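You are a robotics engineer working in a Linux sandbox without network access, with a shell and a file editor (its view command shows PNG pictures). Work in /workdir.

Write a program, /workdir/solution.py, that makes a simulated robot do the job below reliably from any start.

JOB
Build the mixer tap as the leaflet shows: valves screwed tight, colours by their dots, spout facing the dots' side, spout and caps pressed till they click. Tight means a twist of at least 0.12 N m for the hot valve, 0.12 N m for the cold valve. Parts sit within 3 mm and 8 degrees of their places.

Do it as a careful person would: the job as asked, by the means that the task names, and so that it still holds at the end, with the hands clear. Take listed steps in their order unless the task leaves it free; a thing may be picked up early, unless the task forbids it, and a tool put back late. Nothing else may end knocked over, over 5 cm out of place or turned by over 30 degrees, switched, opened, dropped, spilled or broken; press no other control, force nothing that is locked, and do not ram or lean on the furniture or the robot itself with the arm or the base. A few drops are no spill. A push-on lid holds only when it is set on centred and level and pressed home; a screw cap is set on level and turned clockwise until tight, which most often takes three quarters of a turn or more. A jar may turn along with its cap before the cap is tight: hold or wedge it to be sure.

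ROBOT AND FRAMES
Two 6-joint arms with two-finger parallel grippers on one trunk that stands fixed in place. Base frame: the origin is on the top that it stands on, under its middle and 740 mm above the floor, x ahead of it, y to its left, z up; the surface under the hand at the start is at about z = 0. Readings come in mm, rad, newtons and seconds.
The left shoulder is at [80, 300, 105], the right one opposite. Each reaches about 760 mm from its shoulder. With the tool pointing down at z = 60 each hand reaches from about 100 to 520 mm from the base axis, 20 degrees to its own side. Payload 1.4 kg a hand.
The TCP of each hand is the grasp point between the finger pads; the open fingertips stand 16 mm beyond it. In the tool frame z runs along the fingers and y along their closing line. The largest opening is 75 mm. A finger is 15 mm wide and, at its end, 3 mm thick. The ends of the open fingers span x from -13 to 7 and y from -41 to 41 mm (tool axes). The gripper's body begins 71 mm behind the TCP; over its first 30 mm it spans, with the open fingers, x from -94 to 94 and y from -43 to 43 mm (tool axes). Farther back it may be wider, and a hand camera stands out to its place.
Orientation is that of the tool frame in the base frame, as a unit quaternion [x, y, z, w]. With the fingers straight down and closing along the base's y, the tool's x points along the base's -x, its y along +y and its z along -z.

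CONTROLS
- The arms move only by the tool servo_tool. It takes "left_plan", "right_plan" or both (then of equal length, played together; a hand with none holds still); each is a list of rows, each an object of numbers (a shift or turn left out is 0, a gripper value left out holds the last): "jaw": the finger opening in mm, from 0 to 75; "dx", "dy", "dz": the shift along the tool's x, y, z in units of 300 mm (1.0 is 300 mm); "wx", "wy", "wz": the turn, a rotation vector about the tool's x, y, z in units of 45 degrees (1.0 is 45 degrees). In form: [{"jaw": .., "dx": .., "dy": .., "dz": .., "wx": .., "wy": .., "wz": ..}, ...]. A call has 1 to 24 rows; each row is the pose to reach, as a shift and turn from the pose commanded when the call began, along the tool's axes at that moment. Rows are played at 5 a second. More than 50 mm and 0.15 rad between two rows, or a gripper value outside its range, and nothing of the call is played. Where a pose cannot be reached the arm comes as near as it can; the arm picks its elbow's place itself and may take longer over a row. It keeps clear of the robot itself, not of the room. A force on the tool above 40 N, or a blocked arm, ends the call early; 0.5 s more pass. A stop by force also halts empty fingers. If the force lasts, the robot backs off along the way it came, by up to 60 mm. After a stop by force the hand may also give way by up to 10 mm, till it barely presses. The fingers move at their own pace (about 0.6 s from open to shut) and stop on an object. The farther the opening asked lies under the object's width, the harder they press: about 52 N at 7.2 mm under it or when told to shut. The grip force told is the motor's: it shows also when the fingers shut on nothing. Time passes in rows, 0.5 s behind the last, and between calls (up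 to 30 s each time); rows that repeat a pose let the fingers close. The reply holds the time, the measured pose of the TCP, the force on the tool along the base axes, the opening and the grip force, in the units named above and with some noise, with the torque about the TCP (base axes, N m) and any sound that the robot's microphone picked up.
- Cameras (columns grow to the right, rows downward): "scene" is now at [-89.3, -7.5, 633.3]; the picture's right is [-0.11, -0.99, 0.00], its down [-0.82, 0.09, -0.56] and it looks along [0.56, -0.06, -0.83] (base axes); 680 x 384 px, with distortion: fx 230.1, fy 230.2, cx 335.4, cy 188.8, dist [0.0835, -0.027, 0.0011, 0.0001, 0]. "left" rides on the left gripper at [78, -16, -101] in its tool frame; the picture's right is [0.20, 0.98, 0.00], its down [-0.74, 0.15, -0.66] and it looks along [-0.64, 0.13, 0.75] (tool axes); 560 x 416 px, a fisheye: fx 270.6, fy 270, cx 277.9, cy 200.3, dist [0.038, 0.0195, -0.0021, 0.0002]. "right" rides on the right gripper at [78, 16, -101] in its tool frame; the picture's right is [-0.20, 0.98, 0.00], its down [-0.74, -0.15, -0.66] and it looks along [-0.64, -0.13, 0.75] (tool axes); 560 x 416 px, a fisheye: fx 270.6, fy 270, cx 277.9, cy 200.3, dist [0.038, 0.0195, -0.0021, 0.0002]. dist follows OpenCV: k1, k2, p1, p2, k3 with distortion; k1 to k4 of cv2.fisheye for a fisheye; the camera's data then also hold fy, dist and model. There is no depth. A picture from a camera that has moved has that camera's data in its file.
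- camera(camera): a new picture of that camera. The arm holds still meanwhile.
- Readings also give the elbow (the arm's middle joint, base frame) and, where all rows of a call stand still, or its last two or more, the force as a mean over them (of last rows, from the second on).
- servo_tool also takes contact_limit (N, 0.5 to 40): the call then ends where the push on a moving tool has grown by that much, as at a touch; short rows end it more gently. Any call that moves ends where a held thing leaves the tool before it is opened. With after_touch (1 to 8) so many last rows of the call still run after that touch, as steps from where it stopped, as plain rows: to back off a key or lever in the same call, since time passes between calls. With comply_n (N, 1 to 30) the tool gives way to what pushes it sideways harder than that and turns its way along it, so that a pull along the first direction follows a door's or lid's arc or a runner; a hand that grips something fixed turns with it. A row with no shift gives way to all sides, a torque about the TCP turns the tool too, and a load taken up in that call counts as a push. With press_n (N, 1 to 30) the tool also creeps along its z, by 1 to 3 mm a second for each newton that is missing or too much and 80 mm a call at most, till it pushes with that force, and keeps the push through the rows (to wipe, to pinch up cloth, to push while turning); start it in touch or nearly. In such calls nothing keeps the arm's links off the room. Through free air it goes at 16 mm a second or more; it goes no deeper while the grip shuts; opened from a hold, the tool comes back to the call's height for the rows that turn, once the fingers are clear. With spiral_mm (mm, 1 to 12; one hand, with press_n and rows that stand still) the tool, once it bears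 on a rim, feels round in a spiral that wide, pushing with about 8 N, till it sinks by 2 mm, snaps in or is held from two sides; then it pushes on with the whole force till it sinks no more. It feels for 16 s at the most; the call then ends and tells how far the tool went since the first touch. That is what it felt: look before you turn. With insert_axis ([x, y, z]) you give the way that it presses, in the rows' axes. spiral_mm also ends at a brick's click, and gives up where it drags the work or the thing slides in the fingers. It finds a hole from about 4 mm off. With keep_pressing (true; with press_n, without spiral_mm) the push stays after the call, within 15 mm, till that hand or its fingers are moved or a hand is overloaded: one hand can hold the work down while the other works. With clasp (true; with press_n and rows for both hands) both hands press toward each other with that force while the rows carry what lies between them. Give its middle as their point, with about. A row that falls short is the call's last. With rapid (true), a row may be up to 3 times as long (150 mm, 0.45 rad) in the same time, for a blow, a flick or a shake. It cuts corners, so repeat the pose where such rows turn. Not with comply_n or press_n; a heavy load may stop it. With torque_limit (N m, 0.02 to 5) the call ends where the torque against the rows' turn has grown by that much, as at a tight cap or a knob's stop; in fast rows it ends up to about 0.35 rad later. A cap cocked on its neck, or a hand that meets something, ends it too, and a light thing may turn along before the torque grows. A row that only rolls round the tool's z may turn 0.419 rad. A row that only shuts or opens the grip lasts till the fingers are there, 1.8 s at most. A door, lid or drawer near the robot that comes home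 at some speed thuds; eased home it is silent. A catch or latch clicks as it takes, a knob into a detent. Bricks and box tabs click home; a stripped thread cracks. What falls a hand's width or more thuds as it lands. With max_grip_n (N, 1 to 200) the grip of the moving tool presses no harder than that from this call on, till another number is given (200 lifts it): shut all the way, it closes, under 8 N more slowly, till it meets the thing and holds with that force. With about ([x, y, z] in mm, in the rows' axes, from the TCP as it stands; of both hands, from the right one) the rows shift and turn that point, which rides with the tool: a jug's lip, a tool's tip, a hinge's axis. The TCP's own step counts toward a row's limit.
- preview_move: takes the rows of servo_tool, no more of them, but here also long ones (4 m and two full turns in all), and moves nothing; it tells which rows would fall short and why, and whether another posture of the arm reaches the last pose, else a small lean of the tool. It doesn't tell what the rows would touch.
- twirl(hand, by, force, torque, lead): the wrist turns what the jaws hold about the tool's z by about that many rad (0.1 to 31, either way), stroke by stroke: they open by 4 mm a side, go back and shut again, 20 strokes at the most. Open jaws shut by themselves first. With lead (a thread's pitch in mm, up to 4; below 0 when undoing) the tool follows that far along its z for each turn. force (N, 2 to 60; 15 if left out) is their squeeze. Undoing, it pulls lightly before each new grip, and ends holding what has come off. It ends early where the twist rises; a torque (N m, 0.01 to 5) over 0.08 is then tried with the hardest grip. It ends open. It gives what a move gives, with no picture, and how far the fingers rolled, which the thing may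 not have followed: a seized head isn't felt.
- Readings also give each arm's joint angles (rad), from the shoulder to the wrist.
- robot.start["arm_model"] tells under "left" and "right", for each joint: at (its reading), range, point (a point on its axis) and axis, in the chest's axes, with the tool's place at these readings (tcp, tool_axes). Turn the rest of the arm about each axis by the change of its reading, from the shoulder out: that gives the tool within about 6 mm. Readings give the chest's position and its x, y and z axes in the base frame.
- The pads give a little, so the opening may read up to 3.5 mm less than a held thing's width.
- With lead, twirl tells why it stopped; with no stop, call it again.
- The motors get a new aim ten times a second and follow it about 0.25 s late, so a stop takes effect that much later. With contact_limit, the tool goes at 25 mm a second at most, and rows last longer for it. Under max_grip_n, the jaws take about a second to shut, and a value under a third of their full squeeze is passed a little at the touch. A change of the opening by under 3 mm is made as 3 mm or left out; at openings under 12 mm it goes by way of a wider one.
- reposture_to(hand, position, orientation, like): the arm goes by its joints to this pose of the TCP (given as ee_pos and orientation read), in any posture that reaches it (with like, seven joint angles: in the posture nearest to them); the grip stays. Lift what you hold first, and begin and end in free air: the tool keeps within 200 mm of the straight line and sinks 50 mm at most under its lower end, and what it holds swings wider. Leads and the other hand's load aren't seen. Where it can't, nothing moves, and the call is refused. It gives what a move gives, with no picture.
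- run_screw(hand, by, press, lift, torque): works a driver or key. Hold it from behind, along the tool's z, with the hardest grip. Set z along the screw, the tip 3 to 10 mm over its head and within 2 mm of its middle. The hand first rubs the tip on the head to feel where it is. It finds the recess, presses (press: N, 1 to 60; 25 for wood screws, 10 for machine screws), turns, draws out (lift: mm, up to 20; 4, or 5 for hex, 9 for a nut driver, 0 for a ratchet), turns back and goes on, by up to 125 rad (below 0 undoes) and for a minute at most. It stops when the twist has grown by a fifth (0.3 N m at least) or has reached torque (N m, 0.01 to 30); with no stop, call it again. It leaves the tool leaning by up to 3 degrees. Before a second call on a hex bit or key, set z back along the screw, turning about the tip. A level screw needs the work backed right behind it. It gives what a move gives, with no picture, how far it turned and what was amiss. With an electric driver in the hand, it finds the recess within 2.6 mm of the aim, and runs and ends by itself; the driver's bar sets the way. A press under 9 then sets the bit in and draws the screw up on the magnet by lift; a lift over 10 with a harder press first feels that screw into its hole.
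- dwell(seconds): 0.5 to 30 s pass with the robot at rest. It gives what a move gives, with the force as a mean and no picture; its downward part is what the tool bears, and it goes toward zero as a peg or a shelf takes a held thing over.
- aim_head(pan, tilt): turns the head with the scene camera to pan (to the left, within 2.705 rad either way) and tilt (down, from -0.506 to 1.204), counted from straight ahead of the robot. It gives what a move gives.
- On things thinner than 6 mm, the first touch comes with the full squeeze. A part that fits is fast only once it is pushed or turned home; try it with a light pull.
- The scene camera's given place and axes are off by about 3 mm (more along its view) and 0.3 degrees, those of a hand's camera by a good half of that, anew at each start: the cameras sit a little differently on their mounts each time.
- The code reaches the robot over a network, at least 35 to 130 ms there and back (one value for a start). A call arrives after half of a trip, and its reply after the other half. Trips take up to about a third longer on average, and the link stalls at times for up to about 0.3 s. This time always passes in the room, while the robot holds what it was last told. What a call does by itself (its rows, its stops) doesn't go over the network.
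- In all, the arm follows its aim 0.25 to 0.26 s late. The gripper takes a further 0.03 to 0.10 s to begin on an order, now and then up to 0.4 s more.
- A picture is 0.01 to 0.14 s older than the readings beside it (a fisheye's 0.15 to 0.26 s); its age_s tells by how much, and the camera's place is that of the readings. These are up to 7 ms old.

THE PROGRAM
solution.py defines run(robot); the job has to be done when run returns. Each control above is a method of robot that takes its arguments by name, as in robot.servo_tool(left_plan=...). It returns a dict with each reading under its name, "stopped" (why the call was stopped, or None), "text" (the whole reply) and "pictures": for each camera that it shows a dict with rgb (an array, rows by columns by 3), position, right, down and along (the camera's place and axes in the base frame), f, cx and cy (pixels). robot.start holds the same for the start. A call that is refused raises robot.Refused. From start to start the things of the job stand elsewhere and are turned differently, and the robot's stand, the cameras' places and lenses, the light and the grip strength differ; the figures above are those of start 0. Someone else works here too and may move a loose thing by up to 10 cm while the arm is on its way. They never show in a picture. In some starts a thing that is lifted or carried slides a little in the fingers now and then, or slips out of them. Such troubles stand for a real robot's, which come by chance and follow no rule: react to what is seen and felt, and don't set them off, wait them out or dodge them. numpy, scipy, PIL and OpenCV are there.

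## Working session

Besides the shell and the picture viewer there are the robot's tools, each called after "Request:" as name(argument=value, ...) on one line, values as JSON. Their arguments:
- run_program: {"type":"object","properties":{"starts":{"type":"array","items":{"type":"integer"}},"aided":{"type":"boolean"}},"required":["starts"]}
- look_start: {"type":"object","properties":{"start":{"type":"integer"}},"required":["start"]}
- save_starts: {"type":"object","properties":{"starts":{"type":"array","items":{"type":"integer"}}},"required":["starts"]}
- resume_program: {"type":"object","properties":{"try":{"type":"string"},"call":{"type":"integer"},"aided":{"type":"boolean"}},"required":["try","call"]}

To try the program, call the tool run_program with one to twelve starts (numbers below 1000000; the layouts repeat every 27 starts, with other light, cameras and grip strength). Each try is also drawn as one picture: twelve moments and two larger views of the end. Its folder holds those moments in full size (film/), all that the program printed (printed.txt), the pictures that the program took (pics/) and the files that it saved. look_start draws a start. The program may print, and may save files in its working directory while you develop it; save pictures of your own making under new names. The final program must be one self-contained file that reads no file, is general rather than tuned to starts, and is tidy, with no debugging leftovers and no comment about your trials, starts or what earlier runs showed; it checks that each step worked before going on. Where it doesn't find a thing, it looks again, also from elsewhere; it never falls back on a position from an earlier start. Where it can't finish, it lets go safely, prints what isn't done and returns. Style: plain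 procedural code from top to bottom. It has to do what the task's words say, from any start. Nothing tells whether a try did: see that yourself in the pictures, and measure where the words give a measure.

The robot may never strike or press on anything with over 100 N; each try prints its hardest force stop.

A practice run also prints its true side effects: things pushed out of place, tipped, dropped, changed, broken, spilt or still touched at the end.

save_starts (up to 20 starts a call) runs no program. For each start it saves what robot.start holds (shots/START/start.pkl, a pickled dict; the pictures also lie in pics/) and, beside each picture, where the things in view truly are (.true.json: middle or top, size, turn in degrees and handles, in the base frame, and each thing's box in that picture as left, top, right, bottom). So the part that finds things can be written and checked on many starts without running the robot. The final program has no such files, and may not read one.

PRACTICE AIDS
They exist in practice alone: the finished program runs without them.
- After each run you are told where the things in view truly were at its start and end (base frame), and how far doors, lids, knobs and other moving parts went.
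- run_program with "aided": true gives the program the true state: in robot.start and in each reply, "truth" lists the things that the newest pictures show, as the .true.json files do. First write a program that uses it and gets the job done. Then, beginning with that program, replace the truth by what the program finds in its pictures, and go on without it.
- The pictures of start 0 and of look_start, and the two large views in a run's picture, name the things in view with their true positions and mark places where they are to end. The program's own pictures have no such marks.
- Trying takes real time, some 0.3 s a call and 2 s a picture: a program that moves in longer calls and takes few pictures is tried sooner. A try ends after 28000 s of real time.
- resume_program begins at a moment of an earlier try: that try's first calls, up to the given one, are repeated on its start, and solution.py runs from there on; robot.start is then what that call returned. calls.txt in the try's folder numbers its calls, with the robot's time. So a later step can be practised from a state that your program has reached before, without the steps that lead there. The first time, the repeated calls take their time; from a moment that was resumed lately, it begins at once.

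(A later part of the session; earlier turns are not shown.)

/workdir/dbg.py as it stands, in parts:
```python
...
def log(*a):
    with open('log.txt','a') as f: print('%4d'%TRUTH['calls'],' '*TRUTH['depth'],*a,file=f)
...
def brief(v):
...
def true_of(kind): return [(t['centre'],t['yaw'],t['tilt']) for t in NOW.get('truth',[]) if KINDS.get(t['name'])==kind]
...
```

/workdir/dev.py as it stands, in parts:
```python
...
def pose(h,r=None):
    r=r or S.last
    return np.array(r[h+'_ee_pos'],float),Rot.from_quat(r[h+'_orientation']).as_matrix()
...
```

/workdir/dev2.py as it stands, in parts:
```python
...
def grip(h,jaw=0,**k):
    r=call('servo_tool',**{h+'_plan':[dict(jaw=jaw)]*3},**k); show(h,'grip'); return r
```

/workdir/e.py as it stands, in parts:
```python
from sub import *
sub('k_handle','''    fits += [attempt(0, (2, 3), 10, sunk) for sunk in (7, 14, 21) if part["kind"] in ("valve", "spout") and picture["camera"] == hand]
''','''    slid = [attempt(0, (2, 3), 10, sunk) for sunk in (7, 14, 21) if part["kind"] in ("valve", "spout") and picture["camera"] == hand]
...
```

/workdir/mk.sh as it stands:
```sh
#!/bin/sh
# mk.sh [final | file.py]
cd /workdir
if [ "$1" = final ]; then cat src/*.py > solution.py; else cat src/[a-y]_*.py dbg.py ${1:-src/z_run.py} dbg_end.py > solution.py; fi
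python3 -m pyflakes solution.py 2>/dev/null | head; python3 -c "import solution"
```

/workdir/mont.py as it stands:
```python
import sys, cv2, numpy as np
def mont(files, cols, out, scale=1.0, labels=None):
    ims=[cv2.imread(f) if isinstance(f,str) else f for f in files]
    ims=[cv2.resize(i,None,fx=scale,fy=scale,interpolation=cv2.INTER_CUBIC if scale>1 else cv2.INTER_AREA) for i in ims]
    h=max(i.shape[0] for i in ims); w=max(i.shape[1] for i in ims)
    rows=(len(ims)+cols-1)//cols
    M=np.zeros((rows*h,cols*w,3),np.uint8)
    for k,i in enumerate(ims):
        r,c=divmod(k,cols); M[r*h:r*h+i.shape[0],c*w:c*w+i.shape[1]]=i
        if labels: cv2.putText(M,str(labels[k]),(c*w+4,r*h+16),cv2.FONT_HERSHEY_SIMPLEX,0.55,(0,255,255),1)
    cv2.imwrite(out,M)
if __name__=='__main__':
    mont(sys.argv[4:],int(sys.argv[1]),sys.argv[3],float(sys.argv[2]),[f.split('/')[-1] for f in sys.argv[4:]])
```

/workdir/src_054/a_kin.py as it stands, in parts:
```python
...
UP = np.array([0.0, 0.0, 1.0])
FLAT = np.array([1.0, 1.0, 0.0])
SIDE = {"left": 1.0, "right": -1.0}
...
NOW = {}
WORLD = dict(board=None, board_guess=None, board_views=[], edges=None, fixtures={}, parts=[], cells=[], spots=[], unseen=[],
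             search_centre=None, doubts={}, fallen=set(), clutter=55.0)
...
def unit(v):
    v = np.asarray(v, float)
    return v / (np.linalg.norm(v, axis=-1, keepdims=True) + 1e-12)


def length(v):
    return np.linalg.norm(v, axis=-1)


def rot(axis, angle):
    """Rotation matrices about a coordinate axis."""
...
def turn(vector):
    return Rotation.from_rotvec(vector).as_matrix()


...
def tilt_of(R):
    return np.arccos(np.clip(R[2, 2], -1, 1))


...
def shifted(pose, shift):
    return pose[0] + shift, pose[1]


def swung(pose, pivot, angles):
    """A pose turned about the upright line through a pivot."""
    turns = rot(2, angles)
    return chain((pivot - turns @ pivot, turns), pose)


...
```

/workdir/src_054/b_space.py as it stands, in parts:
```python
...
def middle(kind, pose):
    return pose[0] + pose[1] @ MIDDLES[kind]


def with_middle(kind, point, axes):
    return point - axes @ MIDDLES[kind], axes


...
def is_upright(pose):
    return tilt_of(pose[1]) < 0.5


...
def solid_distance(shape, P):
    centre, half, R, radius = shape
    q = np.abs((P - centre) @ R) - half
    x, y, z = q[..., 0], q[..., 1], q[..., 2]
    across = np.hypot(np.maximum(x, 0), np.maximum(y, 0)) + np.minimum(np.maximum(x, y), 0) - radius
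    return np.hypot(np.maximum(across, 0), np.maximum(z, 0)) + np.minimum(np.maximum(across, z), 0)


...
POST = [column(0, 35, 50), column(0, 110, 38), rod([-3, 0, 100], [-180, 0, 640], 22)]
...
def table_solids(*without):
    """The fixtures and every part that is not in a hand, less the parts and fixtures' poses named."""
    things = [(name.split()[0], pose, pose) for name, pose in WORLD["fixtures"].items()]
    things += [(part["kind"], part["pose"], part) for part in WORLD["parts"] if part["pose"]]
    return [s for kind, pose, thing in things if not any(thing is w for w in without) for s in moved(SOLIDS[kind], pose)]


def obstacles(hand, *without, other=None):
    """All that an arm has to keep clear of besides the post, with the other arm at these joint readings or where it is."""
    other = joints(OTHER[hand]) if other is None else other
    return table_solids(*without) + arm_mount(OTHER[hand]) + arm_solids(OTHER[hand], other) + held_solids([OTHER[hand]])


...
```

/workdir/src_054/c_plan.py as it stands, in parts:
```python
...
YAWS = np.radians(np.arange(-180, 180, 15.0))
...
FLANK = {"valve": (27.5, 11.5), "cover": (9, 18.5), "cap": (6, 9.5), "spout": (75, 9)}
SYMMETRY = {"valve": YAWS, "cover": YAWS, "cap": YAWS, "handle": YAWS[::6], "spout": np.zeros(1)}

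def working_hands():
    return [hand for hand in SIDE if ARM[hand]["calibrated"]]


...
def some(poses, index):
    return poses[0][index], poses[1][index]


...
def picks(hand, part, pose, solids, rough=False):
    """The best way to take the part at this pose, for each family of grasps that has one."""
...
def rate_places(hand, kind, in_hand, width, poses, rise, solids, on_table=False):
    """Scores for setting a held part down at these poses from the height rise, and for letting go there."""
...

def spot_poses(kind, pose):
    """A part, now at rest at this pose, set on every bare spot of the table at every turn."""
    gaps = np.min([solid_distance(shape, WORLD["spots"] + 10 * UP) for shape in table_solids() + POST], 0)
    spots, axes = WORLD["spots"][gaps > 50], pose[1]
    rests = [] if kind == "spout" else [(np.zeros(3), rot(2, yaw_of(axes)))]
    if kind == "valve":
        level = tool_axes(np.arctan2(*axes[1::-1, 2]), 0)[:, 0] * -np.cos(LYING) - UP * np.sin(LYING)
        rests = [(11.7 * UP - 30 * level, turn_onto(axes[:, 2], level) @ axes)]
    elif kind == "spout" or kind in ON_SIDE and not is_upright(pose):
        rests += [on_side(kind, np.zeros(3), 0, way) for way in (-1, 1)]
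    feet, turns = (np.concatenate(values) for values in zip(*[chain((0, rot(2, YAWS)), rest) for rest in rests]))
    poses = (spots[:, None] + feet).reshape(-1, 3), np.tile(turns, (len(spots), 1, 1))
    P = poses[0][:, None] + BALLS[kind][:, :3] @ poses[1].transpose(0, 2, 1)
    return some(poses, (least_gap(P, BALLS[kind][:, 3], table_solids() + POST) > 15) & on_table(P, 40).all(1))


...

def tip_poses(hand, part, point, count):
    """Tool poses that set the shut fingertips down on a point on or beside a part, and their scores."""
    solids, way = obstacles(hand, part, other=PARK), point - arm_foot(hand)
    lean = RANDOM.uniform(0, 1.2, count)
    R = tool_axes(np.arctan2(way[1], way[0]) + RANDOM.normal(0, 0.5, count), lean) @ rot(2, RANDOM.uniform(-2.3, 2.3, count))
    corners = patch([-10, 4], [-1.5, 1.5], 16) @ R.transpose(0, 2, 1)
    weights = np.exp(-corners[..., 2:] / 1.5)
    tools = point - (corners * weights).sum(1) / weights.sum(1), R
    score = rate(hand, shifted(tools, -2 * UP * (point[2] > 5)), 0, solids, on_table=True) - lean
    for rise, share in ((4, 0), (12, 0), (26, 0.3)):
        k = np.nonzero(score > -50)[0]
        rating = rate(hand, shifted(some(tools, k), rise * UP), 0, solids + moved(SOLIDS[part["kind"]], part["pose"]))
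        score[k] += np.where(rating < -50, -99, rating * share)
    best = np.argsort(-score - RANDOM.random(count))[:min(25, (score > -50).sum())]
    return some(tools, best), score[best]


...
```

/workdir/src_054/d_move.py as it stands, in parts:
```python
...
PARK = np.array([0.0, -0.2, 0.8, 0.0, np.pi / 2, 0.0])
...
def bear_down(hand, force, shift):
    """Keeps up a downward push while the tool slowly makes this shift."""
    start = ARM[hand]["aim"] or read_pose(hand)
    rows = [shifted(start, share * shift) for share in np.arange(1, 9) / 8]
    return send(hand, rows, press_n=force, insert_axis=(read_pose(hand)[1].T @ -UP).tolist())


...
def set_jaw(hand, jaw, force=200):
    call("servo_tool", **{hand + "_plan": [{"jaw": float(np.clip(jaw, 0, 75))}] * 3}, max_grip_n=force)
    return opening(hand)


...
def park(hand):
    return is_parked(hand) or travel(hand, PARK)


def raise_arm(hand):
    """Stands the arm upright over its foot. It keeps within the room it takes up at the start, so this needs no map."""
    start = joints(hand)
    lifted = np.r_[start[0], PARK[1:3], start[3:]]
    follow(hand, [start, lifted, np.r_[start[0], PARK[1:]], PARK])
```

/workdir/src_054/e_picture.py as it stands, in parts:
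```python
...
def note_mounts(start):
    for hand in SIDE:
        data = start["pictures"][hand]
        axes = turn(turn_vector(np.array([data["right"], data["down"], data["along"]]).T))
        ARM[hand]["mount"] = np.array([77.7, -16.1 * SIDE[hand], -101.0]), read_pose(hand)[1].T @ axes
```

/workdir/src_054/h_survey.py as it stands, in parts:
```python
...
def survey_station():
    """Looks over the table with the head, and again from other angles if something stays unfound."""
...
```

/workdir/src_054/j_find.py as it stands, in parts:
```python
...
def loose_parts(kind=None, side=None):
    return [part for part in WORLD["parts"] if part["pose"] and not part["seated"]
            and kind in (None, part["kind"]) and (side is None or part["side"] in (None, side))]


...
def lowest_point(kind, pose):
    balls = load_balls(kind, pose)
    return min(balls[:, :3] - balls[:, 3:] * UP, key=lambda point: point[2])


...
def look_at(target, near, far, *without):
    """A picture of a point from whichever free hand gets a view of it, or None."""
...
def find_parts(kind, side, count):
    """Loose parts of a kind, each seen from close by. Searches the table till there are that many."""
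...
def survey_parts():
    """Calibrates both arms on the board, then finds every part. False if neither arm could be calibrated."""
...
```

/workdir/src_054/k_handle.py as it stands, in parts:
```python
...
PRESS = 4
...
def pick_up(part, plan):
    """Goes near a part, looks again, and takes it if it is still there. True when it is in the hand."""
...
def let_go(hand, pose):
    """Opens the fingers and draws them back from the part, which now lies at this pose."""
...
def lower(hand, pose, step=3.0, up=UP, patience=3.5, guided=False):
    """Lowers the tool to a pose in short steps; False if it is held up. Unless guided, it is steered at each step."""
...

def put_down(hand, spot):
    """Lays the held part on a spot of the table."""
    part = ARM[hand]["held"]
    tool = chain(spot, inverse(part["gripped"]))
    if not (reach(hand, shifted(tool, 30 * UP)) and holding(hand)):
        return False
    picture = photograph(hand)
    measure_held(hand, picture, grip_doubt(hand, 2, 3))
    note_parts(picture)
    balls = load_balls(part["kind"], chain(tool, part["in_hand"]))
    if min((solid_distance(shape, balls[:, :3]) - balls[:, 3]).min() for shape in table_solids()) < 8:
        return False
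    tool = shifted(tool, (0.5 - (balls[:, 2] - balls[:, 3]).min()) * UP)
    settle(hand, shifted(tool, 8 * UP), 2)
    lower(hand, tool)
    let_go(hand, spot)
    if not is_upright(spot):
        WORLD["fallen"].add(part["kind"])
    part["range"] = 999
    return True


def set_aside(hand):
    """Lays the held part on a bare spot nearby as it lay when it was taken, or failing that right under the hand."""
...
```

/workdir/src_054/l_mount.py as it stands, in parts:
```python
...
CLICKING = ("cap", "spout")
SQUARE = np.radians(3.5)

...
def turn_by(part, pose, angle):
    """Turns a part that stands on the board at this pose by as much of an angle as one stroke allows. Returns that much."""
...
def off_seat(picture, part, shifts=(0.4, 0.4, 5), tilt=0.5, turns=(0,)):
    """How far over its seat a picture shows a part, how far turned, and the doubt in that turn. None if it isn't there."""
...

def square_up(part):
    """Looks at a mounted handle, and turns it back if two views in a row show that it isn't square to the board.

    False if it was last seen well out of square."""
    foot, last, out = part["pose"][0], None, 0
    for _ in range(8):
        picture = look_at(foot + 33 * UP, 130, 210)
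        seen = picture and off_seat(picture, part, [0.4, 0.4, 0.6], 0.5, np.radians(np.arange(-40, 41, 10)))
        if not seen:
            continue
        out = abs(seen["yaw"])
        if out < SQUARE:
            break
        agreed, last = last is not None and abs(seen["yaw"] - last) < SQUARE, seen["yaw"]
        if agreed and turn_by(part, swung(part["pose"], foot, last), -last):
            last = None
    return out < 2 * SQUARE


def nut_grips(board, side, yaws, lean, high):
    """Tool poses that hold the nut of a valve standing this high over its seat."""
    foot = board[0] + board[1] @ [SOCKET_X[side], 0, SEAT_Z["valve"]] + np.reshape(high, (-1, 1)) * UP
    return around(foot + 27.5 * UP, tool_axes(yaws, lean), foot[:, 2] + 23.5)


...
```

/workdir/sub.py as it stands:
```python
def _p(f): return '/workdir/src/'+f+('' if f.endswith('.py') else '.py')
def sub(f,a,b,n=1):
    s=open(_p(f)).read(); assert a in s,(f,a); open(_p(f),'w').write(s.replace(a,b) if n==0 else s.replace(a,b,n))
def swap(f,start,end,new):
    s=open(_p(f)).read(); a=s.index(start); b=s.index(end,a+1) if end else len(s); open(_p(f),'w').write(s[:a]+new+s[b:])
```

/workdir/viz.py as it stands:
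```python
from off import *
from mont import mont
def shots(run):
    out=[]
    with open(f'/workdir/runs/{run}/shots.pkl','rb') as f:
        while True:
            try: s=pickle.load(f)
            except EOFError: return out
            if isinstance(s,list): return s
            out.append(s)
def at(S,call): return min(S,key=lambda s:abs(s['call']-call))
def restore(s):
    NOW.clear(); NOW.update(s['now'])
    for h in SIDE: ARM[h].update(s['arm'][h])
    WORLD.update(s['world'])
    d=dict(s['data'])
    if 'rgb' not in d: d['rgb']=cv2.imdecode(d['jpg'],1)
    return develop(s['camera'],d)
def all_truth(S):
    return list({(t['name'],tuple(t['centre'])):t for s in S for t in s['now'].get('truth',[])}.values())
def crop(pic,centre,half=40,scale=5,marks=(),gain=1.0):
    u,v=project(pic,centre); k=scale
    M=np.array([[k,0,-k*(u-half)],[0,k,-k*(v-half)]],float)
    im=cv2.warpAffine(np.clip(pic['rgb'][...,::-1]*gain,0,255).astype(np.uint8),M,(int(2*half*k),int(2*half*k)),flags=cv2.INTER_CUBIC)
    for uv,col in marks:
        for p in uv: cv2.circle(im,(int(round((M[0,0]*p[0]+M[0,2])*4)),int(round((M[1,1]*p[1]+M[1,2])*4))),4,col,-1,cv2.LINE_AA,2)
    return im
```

```bash
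cd /workdir; python3 - <<'E'
from sub import *
sub('c_plan','''def spot_poses(kind, pose):
    """A part, now at rest at this pose, set on every bare spot of the table at every turn."""
    gaps = np.min([solid_distance(shape, WORLD["spots"] + 10 * UP) for shape in table_solids() + POST], 0)
    spots, axes = WORLD["spots"][gaps > 50], pose[1]
''','''def bare_spots(gap):
    gaps = np.min([solid_distance(shape, WORLD["spots"] + 10 * UP) for shape in table_solids() + POST], 0)
    return WORLD["spots"][gaps > gap]


def spot_poses(kind, pose):
    """A part, now at rest at this pose, set on every bare spot of the table at every turn."""
    spots, axes = bare_spots(50), pose[1]
''')
sub('c_plan','''def tip_poses(''','''def flip_plan(part):
    """A pick, and a spot at which an upturned handle is let go on edge, leaning so that it falls the right way up."""
    spots, options = bare_spots(65), []
    spots = spots[np.argsort(length(spots - part["pose"][0]))[:30]]
    for hand in working_hands():
        solids = obstacles(hand, part, other=PARK)
        for pick in [pick for pick in picks(hand, part, part["pose"], solids) if pick["width"] > 50]:
            tool = pick["in_hand"][1].T
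            for tilt, high in ON_EDGE:
                leaning = min((turn(way * np.radians(tilt) * tool[:, 1]) for way in (-1, 1)), key=lambda R: (R @ tool)[2, 2])
                poses = with_middle("handle", np.repeat(spots, len(YAWS), 0) + high * UP, np.tile(rot(2, YAWS) @ leaning, (len(spots), 1, 1)))
                score = rate_places(hand, "handle", pick["in_hand"], pick["width"], poses, 30, solids, True)
                score += pick["score"] / 2 + tilt / 5 - high / 5 - length(poses[0] - part["pose"][0]) / 300 - 20
                options += [dict(pick, score=score[k], spot=some(poses, k)) for k in np.argsort(-score)[:1] if score[k] > -50]
    return max(options, key=lambda plan: plan["score"], default=None)


def tip_poses(''')
sub('c_plan','''SYMMETRY = {''','''# A handle is turned over by so many degrees and let go with its middle this high.
ON_EDGE = [(tilt, high) for tilt in (100, 106, 112, 120) for high in (30, 38, 46, 54)]
SYMMETRY = {''')
sub('k_handle','''    tool = shifted(tool, (0.5 - (balls[:, 2] - balls[:, 3]).min()) * UP)''','''    tool = shifted(tool, (max(lowest_point(part["kind"], spot)[2], 0.5) - (balls[:, 2] - balls[:, 3]).min()) * UP)''')
swap('l_mount','def square_up(','def nut_grips(','''def square_up(part):
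    """Looks at a mounted handle, and turns it back if two views in a row show that it isn't square to the board.

    False if it was last seen well out of square."""
    foot, yaws, out = part["pose"][0], [], 0
    for _ in range(10):
        picture = look_at(foot + 33 * UP, 130, 210)
        seen = picture and off_seat(picture, part, [0.4, 0.4, 0.6], 0.5, np.radians(np.arange(-40, 41, 10)))
        yaws += [seen["yaw"]] if seen else []
        if seen and len(yaws) > 1 and abs(yaws[-1] - yaws[-2]) < 1.5 * SQUARE:
            out = np.mean(yaws[-2:])
            if abs(out) < SQUARE:
                break
            if turn_by(part, swung(part["pose"], foot, out), -out):
                yaws, out = [], 0
    return abs(out) < 2 * SQUARE


''')
sub('l_mount','SQUARE = np.radians(3.5)','SQUARE = np.radians(4)')
E
cat > t9.py <<'E'
from viz import *
for run in sorted(glob.glob('runs/054_*')):
    S=shots(run[5:]); s=[s for s in S if s['call']>300 and not any(s['arm'][h]['held'] for h in SIDE)][0]; restore(s)
    for p in loose_parts('handle'):
        t=time.time(); pl=flip_plan(p)
        print(run[9:],p['pose'][0],pl and (pl['hand'],round(pl['score'],1),'lean',round(57.3*np.arccos(-pl['tool'][1][2,2])),'tilt',round(57.3*tilt_of(pl['spot'][1])),middle('handle',pl['spot'])),'%.1fs'%(time.time()-t),flush=True)
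E
python3 t9.py
```

```text
start57 [191.44 397.85  -0.89] ('left', np.float64(-12.1), 'lean', 44, 'tilt', 100, array([296.62, 411.79,  54.  ])) 1.9s
start57 [325.    95.43  -0.02] None 1.7s
start59 [477.75  79.52  -0.18] ('left', np.float64(-10.8), 'lean', 47, 'tilt', 100, array([414.01, -37.39,  46.  ])) 1.6s
start59 [137.34  70.48  -0.17] ('left', np.float64(-10.7), 'lean', 47, 'tilt', 100, array([131.21, -32.45,  46.  ])) 3.1s
start59 [213.61 162.05  -0.14] ('right', np.float64(-10.9), 'lean', 47, 'tilt', 100, array([165.94, -68.42,  46.  ])) 2.9s
start61 [344.01 348.73  -0.4 ] ('left', np.float64(-10.4), 'lean', 47, 'tilt', 100, array([278.92, 433.2 ,  46.  ])) 2.2s
start61 [ 164.16 -131.27   -0.27] None 0.2s
start63 [449.26 156.32  -0.44] ('left', np.float64(-12.1), 'lean', 44, 'tilt', 100, array([443.22, 335.27,  54.  ])) 1.3s
start63 [-67.67 -76.86  -0.02] ('right', np.float64(-10.6), 'lean', 47, 'tilt', 100, array([-163.29,   27.61,   46.  ])) 1.6s
start68 [ 140.92 -169.31   -0.4 ] None 0.7s
start68 [681.48 334.2    0.82] ('left', np.float64(-10.5), 'lean', 47, 'tilt', 100, array([545.37, 375.87,  46.  ])) 0.5s
start69 [169.19 182.68  -0.68] None 0.4s
start69 [577.96 498.98  -0.14] ('left', np.float64(-10.5), 'lean', 47, 'tilt', 100, array([476.91, 513.05,  46.  ])) 0.9s
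start71 [142.35   3.99  -0.37] ('right', np.float64(-10.8), 'lean', 47, 'tilt', 100, array([  8.8 , 125.14,  46.  ])) 2.9s
start71 [264.83 399.45  -0.59] ('left', np.float64(-10.4), 'lean', 47, 'tilt', 100, array([256.29, 301.92,  46.  ])) 1.8s
start72 [210.89 214.67  -0.05] ('left', np.float64(-10.5), 'lean', 47, 'tilt', 100, array([293.89, 269.81,  46.  ])) 2.5s
start72 [148.61  25.75   0.02] ('right', np.float64(-10.7), 'lean', 47, 'tilt', 100, array([ 152.47, -154.46,   46.  ])) 2.4s
start73 [212.33 -48.23  -0.12] ('right', np.float64(-10.4), 'lean', 47, 'tilt', 100, array([ 211., -144.,   46.])) 3.9s
start73 [450.7  581.41  -0.53] None 0.8s
start74 [226.71 168.51  -0.44] ('left', np.float64(-10.5), 'lean', 47, 'tilt', 100, array([152.77, 105.4 ,  46.  ])) 3.5s
start74 [471.92  78.44  -0.37] ('left', np.float64(-10.9), 'lean', 47, 'tilt', 100, array([506.32, 317.53,  46.  ])) 3.0s
start75 [236.03 175.93  -0.26] ('left', np.float64(-10.4), 'lean', 47, 'tilt', 100, array([290.18, 264.41,  46.  ])) 3.1s
start75 [102.37 157.71  -0.01] ('right', np.float64(-10.6), 'lean', 47, 'tilt', 100, array([  4.92, 127.94,  46.  ])) 0.9s
start76 [358.98 -53.16  -0.45] None 1.0s
start76 [472.33 498.02  -0.09] ('left', np.float64(-10.4), 'lean', 47, 'tilt', 100, array([373.84, 494.18,  46.  ])) 2.0s
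```

```bash
cd /workdir; python3 - <<'E'
from sub import *
swap('c_plan','def flip_plan(','def tip_poses(','''def flip_plan(part):
    """A pick, and a spot on which an upturned handle is stood on one spoke, to be tipped on over."""
    spots, options = bare_spots(70), []
    spots = np.repeat(spots[np.argsort(length(spots - part["pose"][0]))[:40]], len(YAWS), 0)
    for hand in working_hands():
        solids = obstacles(hand, part, other=PARK)
        for pick in [pick for pick in picks(hand, part, part["pose"], solids) if pick["width"] > 50]:
            tool = pick["in_hand"][1].T
            for tilt in np.radians([64, 72, 80, 88]):
                leaning = min((turn(way * tilt * tool[:, 1]) for way in (-1, 1)), key=lambda R: (R @ tool)[2, 2])
                poses = with_middle("handle", spots + 25 * UP, np.resize(rot(2, YAWS) @ leaning, (len(spots), 3, 3)))
                score = rate_places(hand, "handle", pick["in_hand"], pick["width"], poses, 35, solids, True)
                score += pick["score"] / 2 + 6 * tilt - length(poses[0] - part["pose"][0]) / 300
                options += [dict(pick, score=score[k], spot=some(poses, k)) for k in np.argsort(-score)[:1] if score[k] > -50]
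    return max(options, key=lambda plan: plan["score"], default=None)


''')
sub('c_plan','''# A handle is turned over by so many degrees and let go with its middle this high.
ON_EDGE = [(tilt, high) for tilt in (100, 106, 112, 120) for high in (30, 38, 46, 54)]
''','')
sub('k_handle','''    tool = shifted(tool, (max(lowest_point(part["kind"], spot)[2], 0.5) - (balls[:, 2] - balls[:, 3]).min()) * UP)''','''    tool = shifted(tool, (0.5 - (balls[:, 2] - balls[:, 3]).min()) * UP)''')
sub('k_handle','''    lower(hand, tool)
    let_go(hand, spot)''','''    lower(hand, tool)
    if part["kind"] == "handle" and not is_upright(spot):
        tip_over(hand, spot[1][:, 2])
    let_go(hand, spot)''')
sub('k_handle','''def put_down(''','''def tip_over(hand, axis):
    """Vaults a handle, which stands on one spoke with its axis this way, on over it, while it pivots in a light grip."""
    set_jaw(hand, 0, 8)
    bear_down(hand, PRESS, np.zeros(3))
    for _ in range(2):
        bear_down(hand, PRESS, (9 + 14 * axis[2]) * unit(axis * FLAT))


def put_down(''')
E
python3 t9.py
```

```text
start57 [191.44 397.85  -0.89] ('left', np.float64(7.3), 'lean', 44, 'tilt', 80, array([332.58, 446.52,  25.  ])) 1.5s
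start57 [325.    95.43  -0.02] ('left', np.float64(6.7), 'lean', 38, 'tilt', 80, array([402.05, 374.59,  25.  ])) 1.4s
start59 [477.75  79.52  -0.18] ('left', np.float64(7.6), 'lean', 47, 'tilt', 88, array([490.88, 314.88,  25.  ])) 1.4s
start59 [137.34  70.48  -0.17] ('left', np.float64(7.9), 'lean', 47, 'tilt', 88, array([131.21, -32.45,  25.  ])) 2.3s
start59 [213.61 162.05  -0.14] ('right', np.float64(7.7), 'lean', 47, 'tilt', 88, array([165.94, -68.42,  25.  ])) 2.2s
start61 [344.01 348.73  -0.4 ] ('left', np.float64(8.1), 'lean', 47, 'tilt', 88, array([278.92, 433.2 ,  25.  ])) 1.9s
start61 [ 164.16 -131.27   -0.27] None 0.2s
start63 [449.26 156.32  -0.44] ('left', np.float64(7.2), 'lean', 44, 'tilt', 80, array([301.82, 337.74,  25.  ])) 1.1s
start63 [-67.67 -76.86  -0.02] ('right', np.float64(7.9), 'lean', 47, 'tilt', 88, array([-163.29,   27.61,   25.  ])) 1.2s
start68 [ 140.92 -169.31   -0.4 ] ('left', np.float64(6.6), 'lean', 38, 'tilt', 80, array([403.95, -48.39,  25.  ])) 0.7s
start68 [681.48 334.2    0.82] ('left', np.float64(8.0), 'lean', 47, 'tilt', 88, array([545.37, 375.87,  25.  ])) 0.5s
start69 [169.19 182.68  -0.68] ('left', np.float64(6.4), 'lean', 25, 'tilt', 72, array([264.77, 230.21,  25.  ])) 0.7s
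start69 [577.96 498.98  -0.14] ('left', np.float64(8.1), 'lean', 47, 'tilt', 88, array([476.91, 513.05,  25.  ])) 1.1s
start71 [142.35   3.99  -0.37] ('right', np.float64(7.9), 'lean', 47, 'tilt', 88, array([ 79.51, 125.14,  25.  ])) 2.3s
start71 [264.83 399.45  -0.59] ('left', np.float64(8.1), 'lean', 47, 'tilt', 88, array([362.36, 407.98,  25.  ])) 1.9s
start72 [210.89 214.67  -0.05] ('left', np.float64(8.0), 'lean', 47, 'tilt', 88, array([293.89, 269.81,  25.  ])) 2.5s
start72 [148.61  25.75   0.02] ('right', np.float64(7.9), 'lean', 47, 'tilt', 88, array([ 81.76, 128.38,  25.  ])) 2.1s
start73 [212.33 -48.23  -0.12] ('right', np.float64(8.1), 'lean', 47, 'tilt', 88, array([ 261., -144.,   25.])) 2.9s
start73 [450.7  581.41  -0.53] ('left', np.float64(6.9), 'lean', 38, 'tilt', 80, array([411., 706.,  25.])) 0.7s
start74 [226.71 168.51  -0.44] ('right', np.float64(7.8), 'lean', 47, 'tilt', 88, array([ 82.06, 105.4 ,  25.  ])) 2.2s
start74 [471.92  78.44  -0.37] ('left', np.float64(7.6), 'lean', 47, 'tilt', 88, array([506.32, 317.53,  25.  ])) 2.0s
start75 [236.03 175.93  -0.26] ('left', np.float64(8.1), 'lean', 47, 'tilt', 88, array([290.18, 264.41,  25.  ])) 2.2s
start75 [102.37 157.71  -0.01] ('right', np.float64(7.9), 'lean', 47, 'tilt', 88, array([  4.92, 127.94,  25.  ])) 0.6s
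start76 [358.98 -53.16  -0.45] ('right', np.float64(6.3), 'lean', 30, 'tilt', 72, array([ 338.49, -248.28,   25.  ])) 1.0s
start76 [472.33 498.02  -0.09] ('left', np.float64(8.1), 'lean', 47, 'tilt', 88, array([479.91, 388.11,  25.  ])) 1.9s
```

```bash
cd /workdir; cat > r.py <<'E'
def run(robot):
    NOW.update(robot.start, robot=robot)
    note_mounts(robot.start)
    for hand in SIDE: raise_arm(hand)
    if not (survey_station() and survey_parts()): return
    for k in range(4):
        parts=find_parts('handle',None,2); plans=[(p,flip_plan(p)) for p in parts]; plans=[x for x in plans if x[1]]
        if not plans: log('NOFLIP'); break
        part,plan=plans[-1 if k else 0]; part['lay']=part['pose']; log('FLIP',brief(plan),'tilt',round(57.3*tilt_of(plan['spot'][1])))
        if pick_up(part,plan): put_down(plan['hand'],plan['spot'])
        for hand in SIDE: set_aside(hand)
        for j in range(2): look_at(plan['spot'][0]*FLAT,150,240,part)
        log('RESULT',plan['spot'][0],true_of('handle'))
    for hand in SIDE: set_aside(hand); park(hand)
E
./mk.sh r.py
```

```text
(no output)
```

Request:
run_program(starts=[59,63,69,76], aided=true)

```text
start 59: the program ran to its end; ended at 595 s after 233 calls; force stops 0; side effects: none; picture: runs/055_start59/film.png
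truly, at the start (base frame, mm): valve cover middle [341.0, 299.0, 13.0], turned 10.0 degrees; cross handle middle [475.0, 79.0, 9.0], turned 20.0 degrees; valve cover middle [224.0, 160.0, 13.0], turned 119.0 degrees; cross handle middle [133.0, 69.0, 9.0], turned 62.0 degrees; hot valve middle [596.0, 191.0, 11.0], turned -158.0 degrees; index cap middle [115.0, -181.0, 6.0], turned -25.0 degrees; cold valve middle [683.0, 266.0, 11.0], turned 22.0 degrees; index cap middle [707.0, 403.0, 6.0], turned 100.0 degrees; spout middle [295.0, -69.0, 88.0], turned -135.0 degrees; tap leaflet middle [605.0, -81.0, 133.0], turned -127.0 degrees
truly, at the end (base frame, mm): valve cover middle [341.0, 299.0, 13.0], turned 10.0 degrees; cross handle middle [253.0, -248.0, 9.0], turned -83.0 degrees; valve cover middle [224.0, 160.0, 13.0], turned 119.0 degrees; cross handle middle [133.0, 69.0, 9.0], turned 62.0 degrees; hot valve middle [596.0, 191.0, 11.0], turned -158.0 degrees; index cap middle [115.0, -181.0, 6.0], turned -25.0 degrees; cold valve middle [683.0, 266.0, 11.0], turned 22.0 degrees; index cap middle [707.0, 403.0, 6.0], turned 100.0 degrees; spout middle [295.0, -69.0, 88.0], turned -135.0 degrees

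start 63: the program ran to its end; ended at 546 s after 206 calls; force stops 0; side effects: none; picture: runs/055_start63/film.png
truly, at the start (base frame, mm): valve cover middle [353.0, 36.0, 13.0], turned 120.0 degrees; cross handle middle [447.0, 155.0, 9.0], turned 111.0 degrees; valve cover middle [101.0, -59.0, 13.0], turned 171.0 degrees; cross handle middle [-66.0, -81.0, 9.0], turned 57.0 degrees; hot valve middle [502.0, 233.0, 42.0], turned -135.0 degrees; index cap middle [79.0, 2.0, 6.0], turned 50.0 degrees; cold valve middle [630.0, 248.0, 11.0], turned 102.0 degrees; index cap middle [457.0, 413.0, 6.0], turned -154.0 degrees; spout middle [224.0, -69.0, 88.0], turned -135.0 degrees; tap leaflet middle [571.0, -44.0, 133.0], turned -139.0 degrees
truly, at the end (base frame, mm): valve cover middle [353.0, 36.0, 13.0], turned 120.0 degrees; cross handle middle [231.0, -229.0, 9.0], turned -28.0 degrees; valve cover middle [101.0, -59.0, 13.0], turned 171.0 degrees; cross handle middle [-66.0, -81.0, 9.0], turned 57.0 degrees; hot valve middle [502.0, 233.0, 42.0], turned -135.0 degrees; index cap middle [79.0, 2.0, 6.0], turned 50.0 degrees; cold valve middle [630.0, 248.0, 11.0], turned 102.0 degrees; index cap middle [457.0, 413.0, 6.0], turned -154.0 degrees; spout middle [224.0, -69.0, 88.0], turned -135.0 degrees

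start 69: the program ran to its end; ended at 1022 s after 367 calls; force stops 0; side effects: none; picture: runs/055_start69/film.png
truly, at the start (base frame, mm): valve cover middle [249.0, 156.0, 13.0], turned 21.0 degrees; cross handle middle [580.0, 496.0, 9.0], turned -52.0 degrees; valve cover middle [379.0, -23.0, 13.0], turned 162.0 degrees; cross handle middle [167.0, 187.0, 9.0], turned -108.0 degrees; hot valve middle [522.0, 127.0, 11.0], turned 98.0 degrees; index cap middle [82.0, -47.0, 6.0], turned -76.0 degrees; cold valve middle [610.0, 202.0, 11.0], turned 36.0 degrees; index cap middle [455.0, 376.0, 6.0], turned 42.0 degrees; spout middle [260.0, -104.0, 88.0], turned -135.0 degrees; tap leaflet middle [525.0, -131.0, 133.0], turned -130.0 degrees
truly, at the end (base frame, mm): valve cover middle [249.0, 156.0, 13.0], turned 21.0 degrees; cross handle middle [234.0, 468.0, 9.0], turned -33.0 degrees; valve cover middle [379.0, -23.0, 13.0], turned 162.0 degrees; cross handle middle [110.0, 88.0, 9.0], turned 137.0 degrees; hot valve middle [522.0, 127.0, 11.0], turned 98.0 degrees; index cap middle [82.0, -47.0, 6.0], turned -76.0 degrees; cold valve middle [610.0, 202.0, 11.0], turned 36.0 degrees; index cap middle [455.0, 376.0, 6.0], turned 42.0 degrees; spout middle [260.0, -104.0, 88.0], turned -135.0 degrees

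start 76: the program ran to its end; ended at 597 s after 212 calls; force stops 0; side effects: none; picture: runs/055_start76/film.png
truly, at the start (base frame, mm): valve cover middle [639.0, 321.0, 13.0], turned 62.0 degrees; cross handle middle [468.0, 494.0, 9.0], turned -2.0 degrees; valve cover middle [160.0, -34.0, 13.0], turned 105.0 degrees; cross handle middle [354.0, -54.0, 9.0], turned -161.0 degrees; hot valve middle [315.0, 275.0, 11.0], turned 111.0 degrees; index cap middle [69.0, -149.0, 6.0], turned 7.0 degrees; cold valve middle [431.0, 318.0, 11.0], turned 84.0 degrees; index cap middle [611.0, 450.0, 6.0], turned -106.0 degrees; spout middle [260.0, -104.0, 88.0], turned -135.0 degrees; tap leaflet middle [593.0, -114.0, 133.0], turned -131.0 degrees
truly, at the end (base frame, mm): valve cover middle [639.0, 321.0, 13.0], turned 62.0 degrees; cross handle middle [468.0, 494.0, 9.0], turned -2.0 degrees; valve cover middle [160.0, -34.0, 13.0], turned 105.0 degrees; cross handle middle [316.0, -354.0, 9.0], turned 44.0 degrees; hot valve middle [315.0, 275.0, 11.0], turned 111.0 degrees; index cap middle [69.0, -149.0, 6.0], turned 7.0 degrees; cold valve middle [431.0, 318.0, 11.0], turned 84.0 degrees; index cap middle [611.0, 450.0, 6.0], turned -106.0 degrees; spout middle [260.0, -104.0, 88.0], turned -135.0 degrees
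```

```bash
cd /workdir; grep -h "FLIP\|RESULT" runs/055_*/log.txt; cat r.py; wc -l src/*.py
```

```text
 107  FLIP plan left w57 j75 s8.0 tool [470.3  77.9  16.8] lean 46 spot [409.8 -42.7  24.7] tilt 88
 127  RESULT [409.8 -42.7  24.7] [([491.0, 76.0, 9.0], 21.0, 0), ([133.0, 69.0, 9.0], 62.0, 0)]
 127  FLIP plan left w57 j75 s7.9 tool [483.1  73.8  16.7] lean 46 spot [409.8 -42.7  24.7] tilt 88
 165  RESULT [409.8 -42.7  24.7] [([440.0, 4.0, 9.0], -132.0, 180), ([133.0, 69.0, 9.0], 62.0, 0)]
 165  FLIP plan right w57 j75 s5.9 tool [434.9   6.5  18.7] lean 30 spot [198.6 -94.6  22.4] tilt 72
 199  RESULT [198.6 -94.6  22.4] [([205.0, -93.0, 9.0], -162.0, 180), ([133.0, 69.0, 9.0], 62.0, 0)]
 199  FLIP plan right w57 j75 s8.0 tool [199.7 -92.4  17. ] lean 46 spot [ 232.  -200.8   24.7] tilt 88
 231  RESULT [ 232.  -200.8   24.7] [([253.0, -248.0, 9.0], -83.0, 0), ([133.0, 69.0, 9.0], 62.0, 0)]
  91  FLIP plan left w57 j75 s7.6 tool [446.8 160.9  16.5] lean 47 spot [307.8 331.7  24.7] tilt 88
  98  RESULT [307.8 331.7  24.7] [([435.0, 56.0, 9.0], 106.0, 0), ([-66.0, -81.0, 9.0], 57.0, 0)]
 108  FLIP plan right w57 j75 s7.5 tool [429.5  54.3  16.8] lean 46 spot [ 330.1 -184.9   24.7] tilt 88
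 141  RESULT [ 330.1 -184.9   24.7] [([316.0, -222.0, 9.0], -22.0, 180), ([-66.0, -81.0, 9.0], 57.0, 0)]
 141  FLIP plan right w57 j75 s8.0 tool [ 306.3 -216.6   16.9] lean 46 spot [ 222.2 -289.1   24.7] tilt 88
 174  RESULT [ 222.2 -289.1   24.7] [([214.0, -337.0, 9.0], 69.0, 0), ([-66.0, -81.0, 9.0], 57.0, 0)]
 174  FLIP plan right w57 j75 s6.6 tool [ 211.6 -338.    21.8] lean 25 spot [ 228.2 -230.7   22.4] tilt 72
 204  RESULT [ 228.2 -230.7   22.4] [([231.0, -229.0, 9.0], -28.0, 0), ([-66.0, -81.0, 9.0], 57.0, 0)]
 231  FLIP plan left w57 j75 s6.3 tool [169.8 180.4  21.3] lean 24 spot [117.6  83.1  22.4] tilt 72
 264  RESULT [117.6  83.1  22.4] [([580.0, 496.0, 9.0], -52.0, 0), ([110.0, 88.0, 9.0], 137.0, 0)]
 264  FLIP plan left w57 j75 s7.9 tool [572.5 493.7  16.7] lean 47 spot [482.9 507.   24.7] tilt 88
 298  RESULT [482.9 507.   24.7] [([450.0, 549.0, 9.0], 33.0, 180), ([110.0, 88.0, 9.0], 137.0, 0)]
 298  FLIP plan left w57 j75 s8.1 tool [440.9 547.4  16.7] lean 46 spot [370.8 486.2  24.7] tilt 88
 331  RESULT [370.8 486.2  24.7] [([378.0, 436.0, 9.0], 82.0, 0), ([110.0, 88.0, 9.0], 137.0, 0)]
 331  FLIP plan left w57 j75 s8.1 tool [373.6 430.5  16.8] lean 46 spot [272.1 438.1  24.7] tilt 88
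 365  RESULT [272.1 438.1  24.7] [([234.0, 468.0, 9.0], -33.0, 180), ([110.0, 88.0, 9.0], 137.0, 0)]
 131  FLIP plan right w57 j75 s6.9 tool [356.5 -60.5  17.9] lean 37 spot [ 340.7 -240.2   23.5] tilt 80
 141  RESULT [ 340.7 -240.2   23.5] [([468.0, 494.0, 9.0], -2.0, 0), ([395.0, -4.0, 9.0], -163.0, 0)]
 141  FLIP plan right w57 j75 s7.3 tool [388.1  -3.3  16.5] lean 47 spot [ 340.7 -240.1   24.7] tilt 88
 149  RESULT [ 340.7 -240.1   24.7] [([468.0, 494.0, 9.0], -2.0, 0), ([395.0, -4.0, 9.0], -163.0, 0)]
 149  FLIP plan right w57 j75 s7.0 tool [389.4  -4.9  15.6] lean 44 spot [ 340.7 -240.2   23.5] tilt 80
 181  RESULT [ 340.7 -240.2   23.5] [([468.0, 494.0, 9.0], -2.0, 0), ([348.0, -216.0, 9.0], 63.0, 0)]
 181  FLIP plan right w57 j75 s8.1 tool [ 344.3 -222.8   16.5] lean 47 spot [ 344.5 -313.    24.7] tilt 88
 210  RESULT [ 344.5 -313.    24.7] [([468.0, 494.0, 9.0], -2.0, 0), ([316.0, -354.0, 9.0], 44.0, 180)]
def run(robot):
    NOW.update(robot.start, robot=robot)
    note_mounts(robot.start)
    for hand in SIDE: raise_arm(hand)
    if not (survey_station() and survey_parts()): return
    for k in range(4):
        parts=find_parts('handle',None,2); plans=[(p,flip_plan(p)) for p in parts]; plans=[x for x in plans if x[1]]
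        if not plans: log('NOFLIP'); break
        part,plan=plans[-1 if k else 0]; part['lay']=part['pose']; log('FLIP',brief(plan),'tilt',round(57.3*tilt_of(plan['spot'][1])))
        if pick_up(part,plan): put_down(plan['hand'],plan['spot'])
        for hand in SIDE: set_aside(hand)
        for j in range(2): look_at(plan['spot'][0]*FLAT,150,240,part)
        log('RESULT',plan['spot'][0],true_of('handle'))
    for hand in SIDE: set_aside(hand); park(hand)
   175 src/a_kin.py
   302 src/b_space.py
   305 src/c_plan.py
   151 src/d_move.py
   156 src/e_picture.py
   123 src/f_search.py
   209 src/g_outline.py
    52 src/h_survey.py
   110 src/i_calibrate.py
   270 src/j_find.py
   220 src/k_handle.py
   453 src/l_mount.py
    18 src/z_run.py
  2544 total
```

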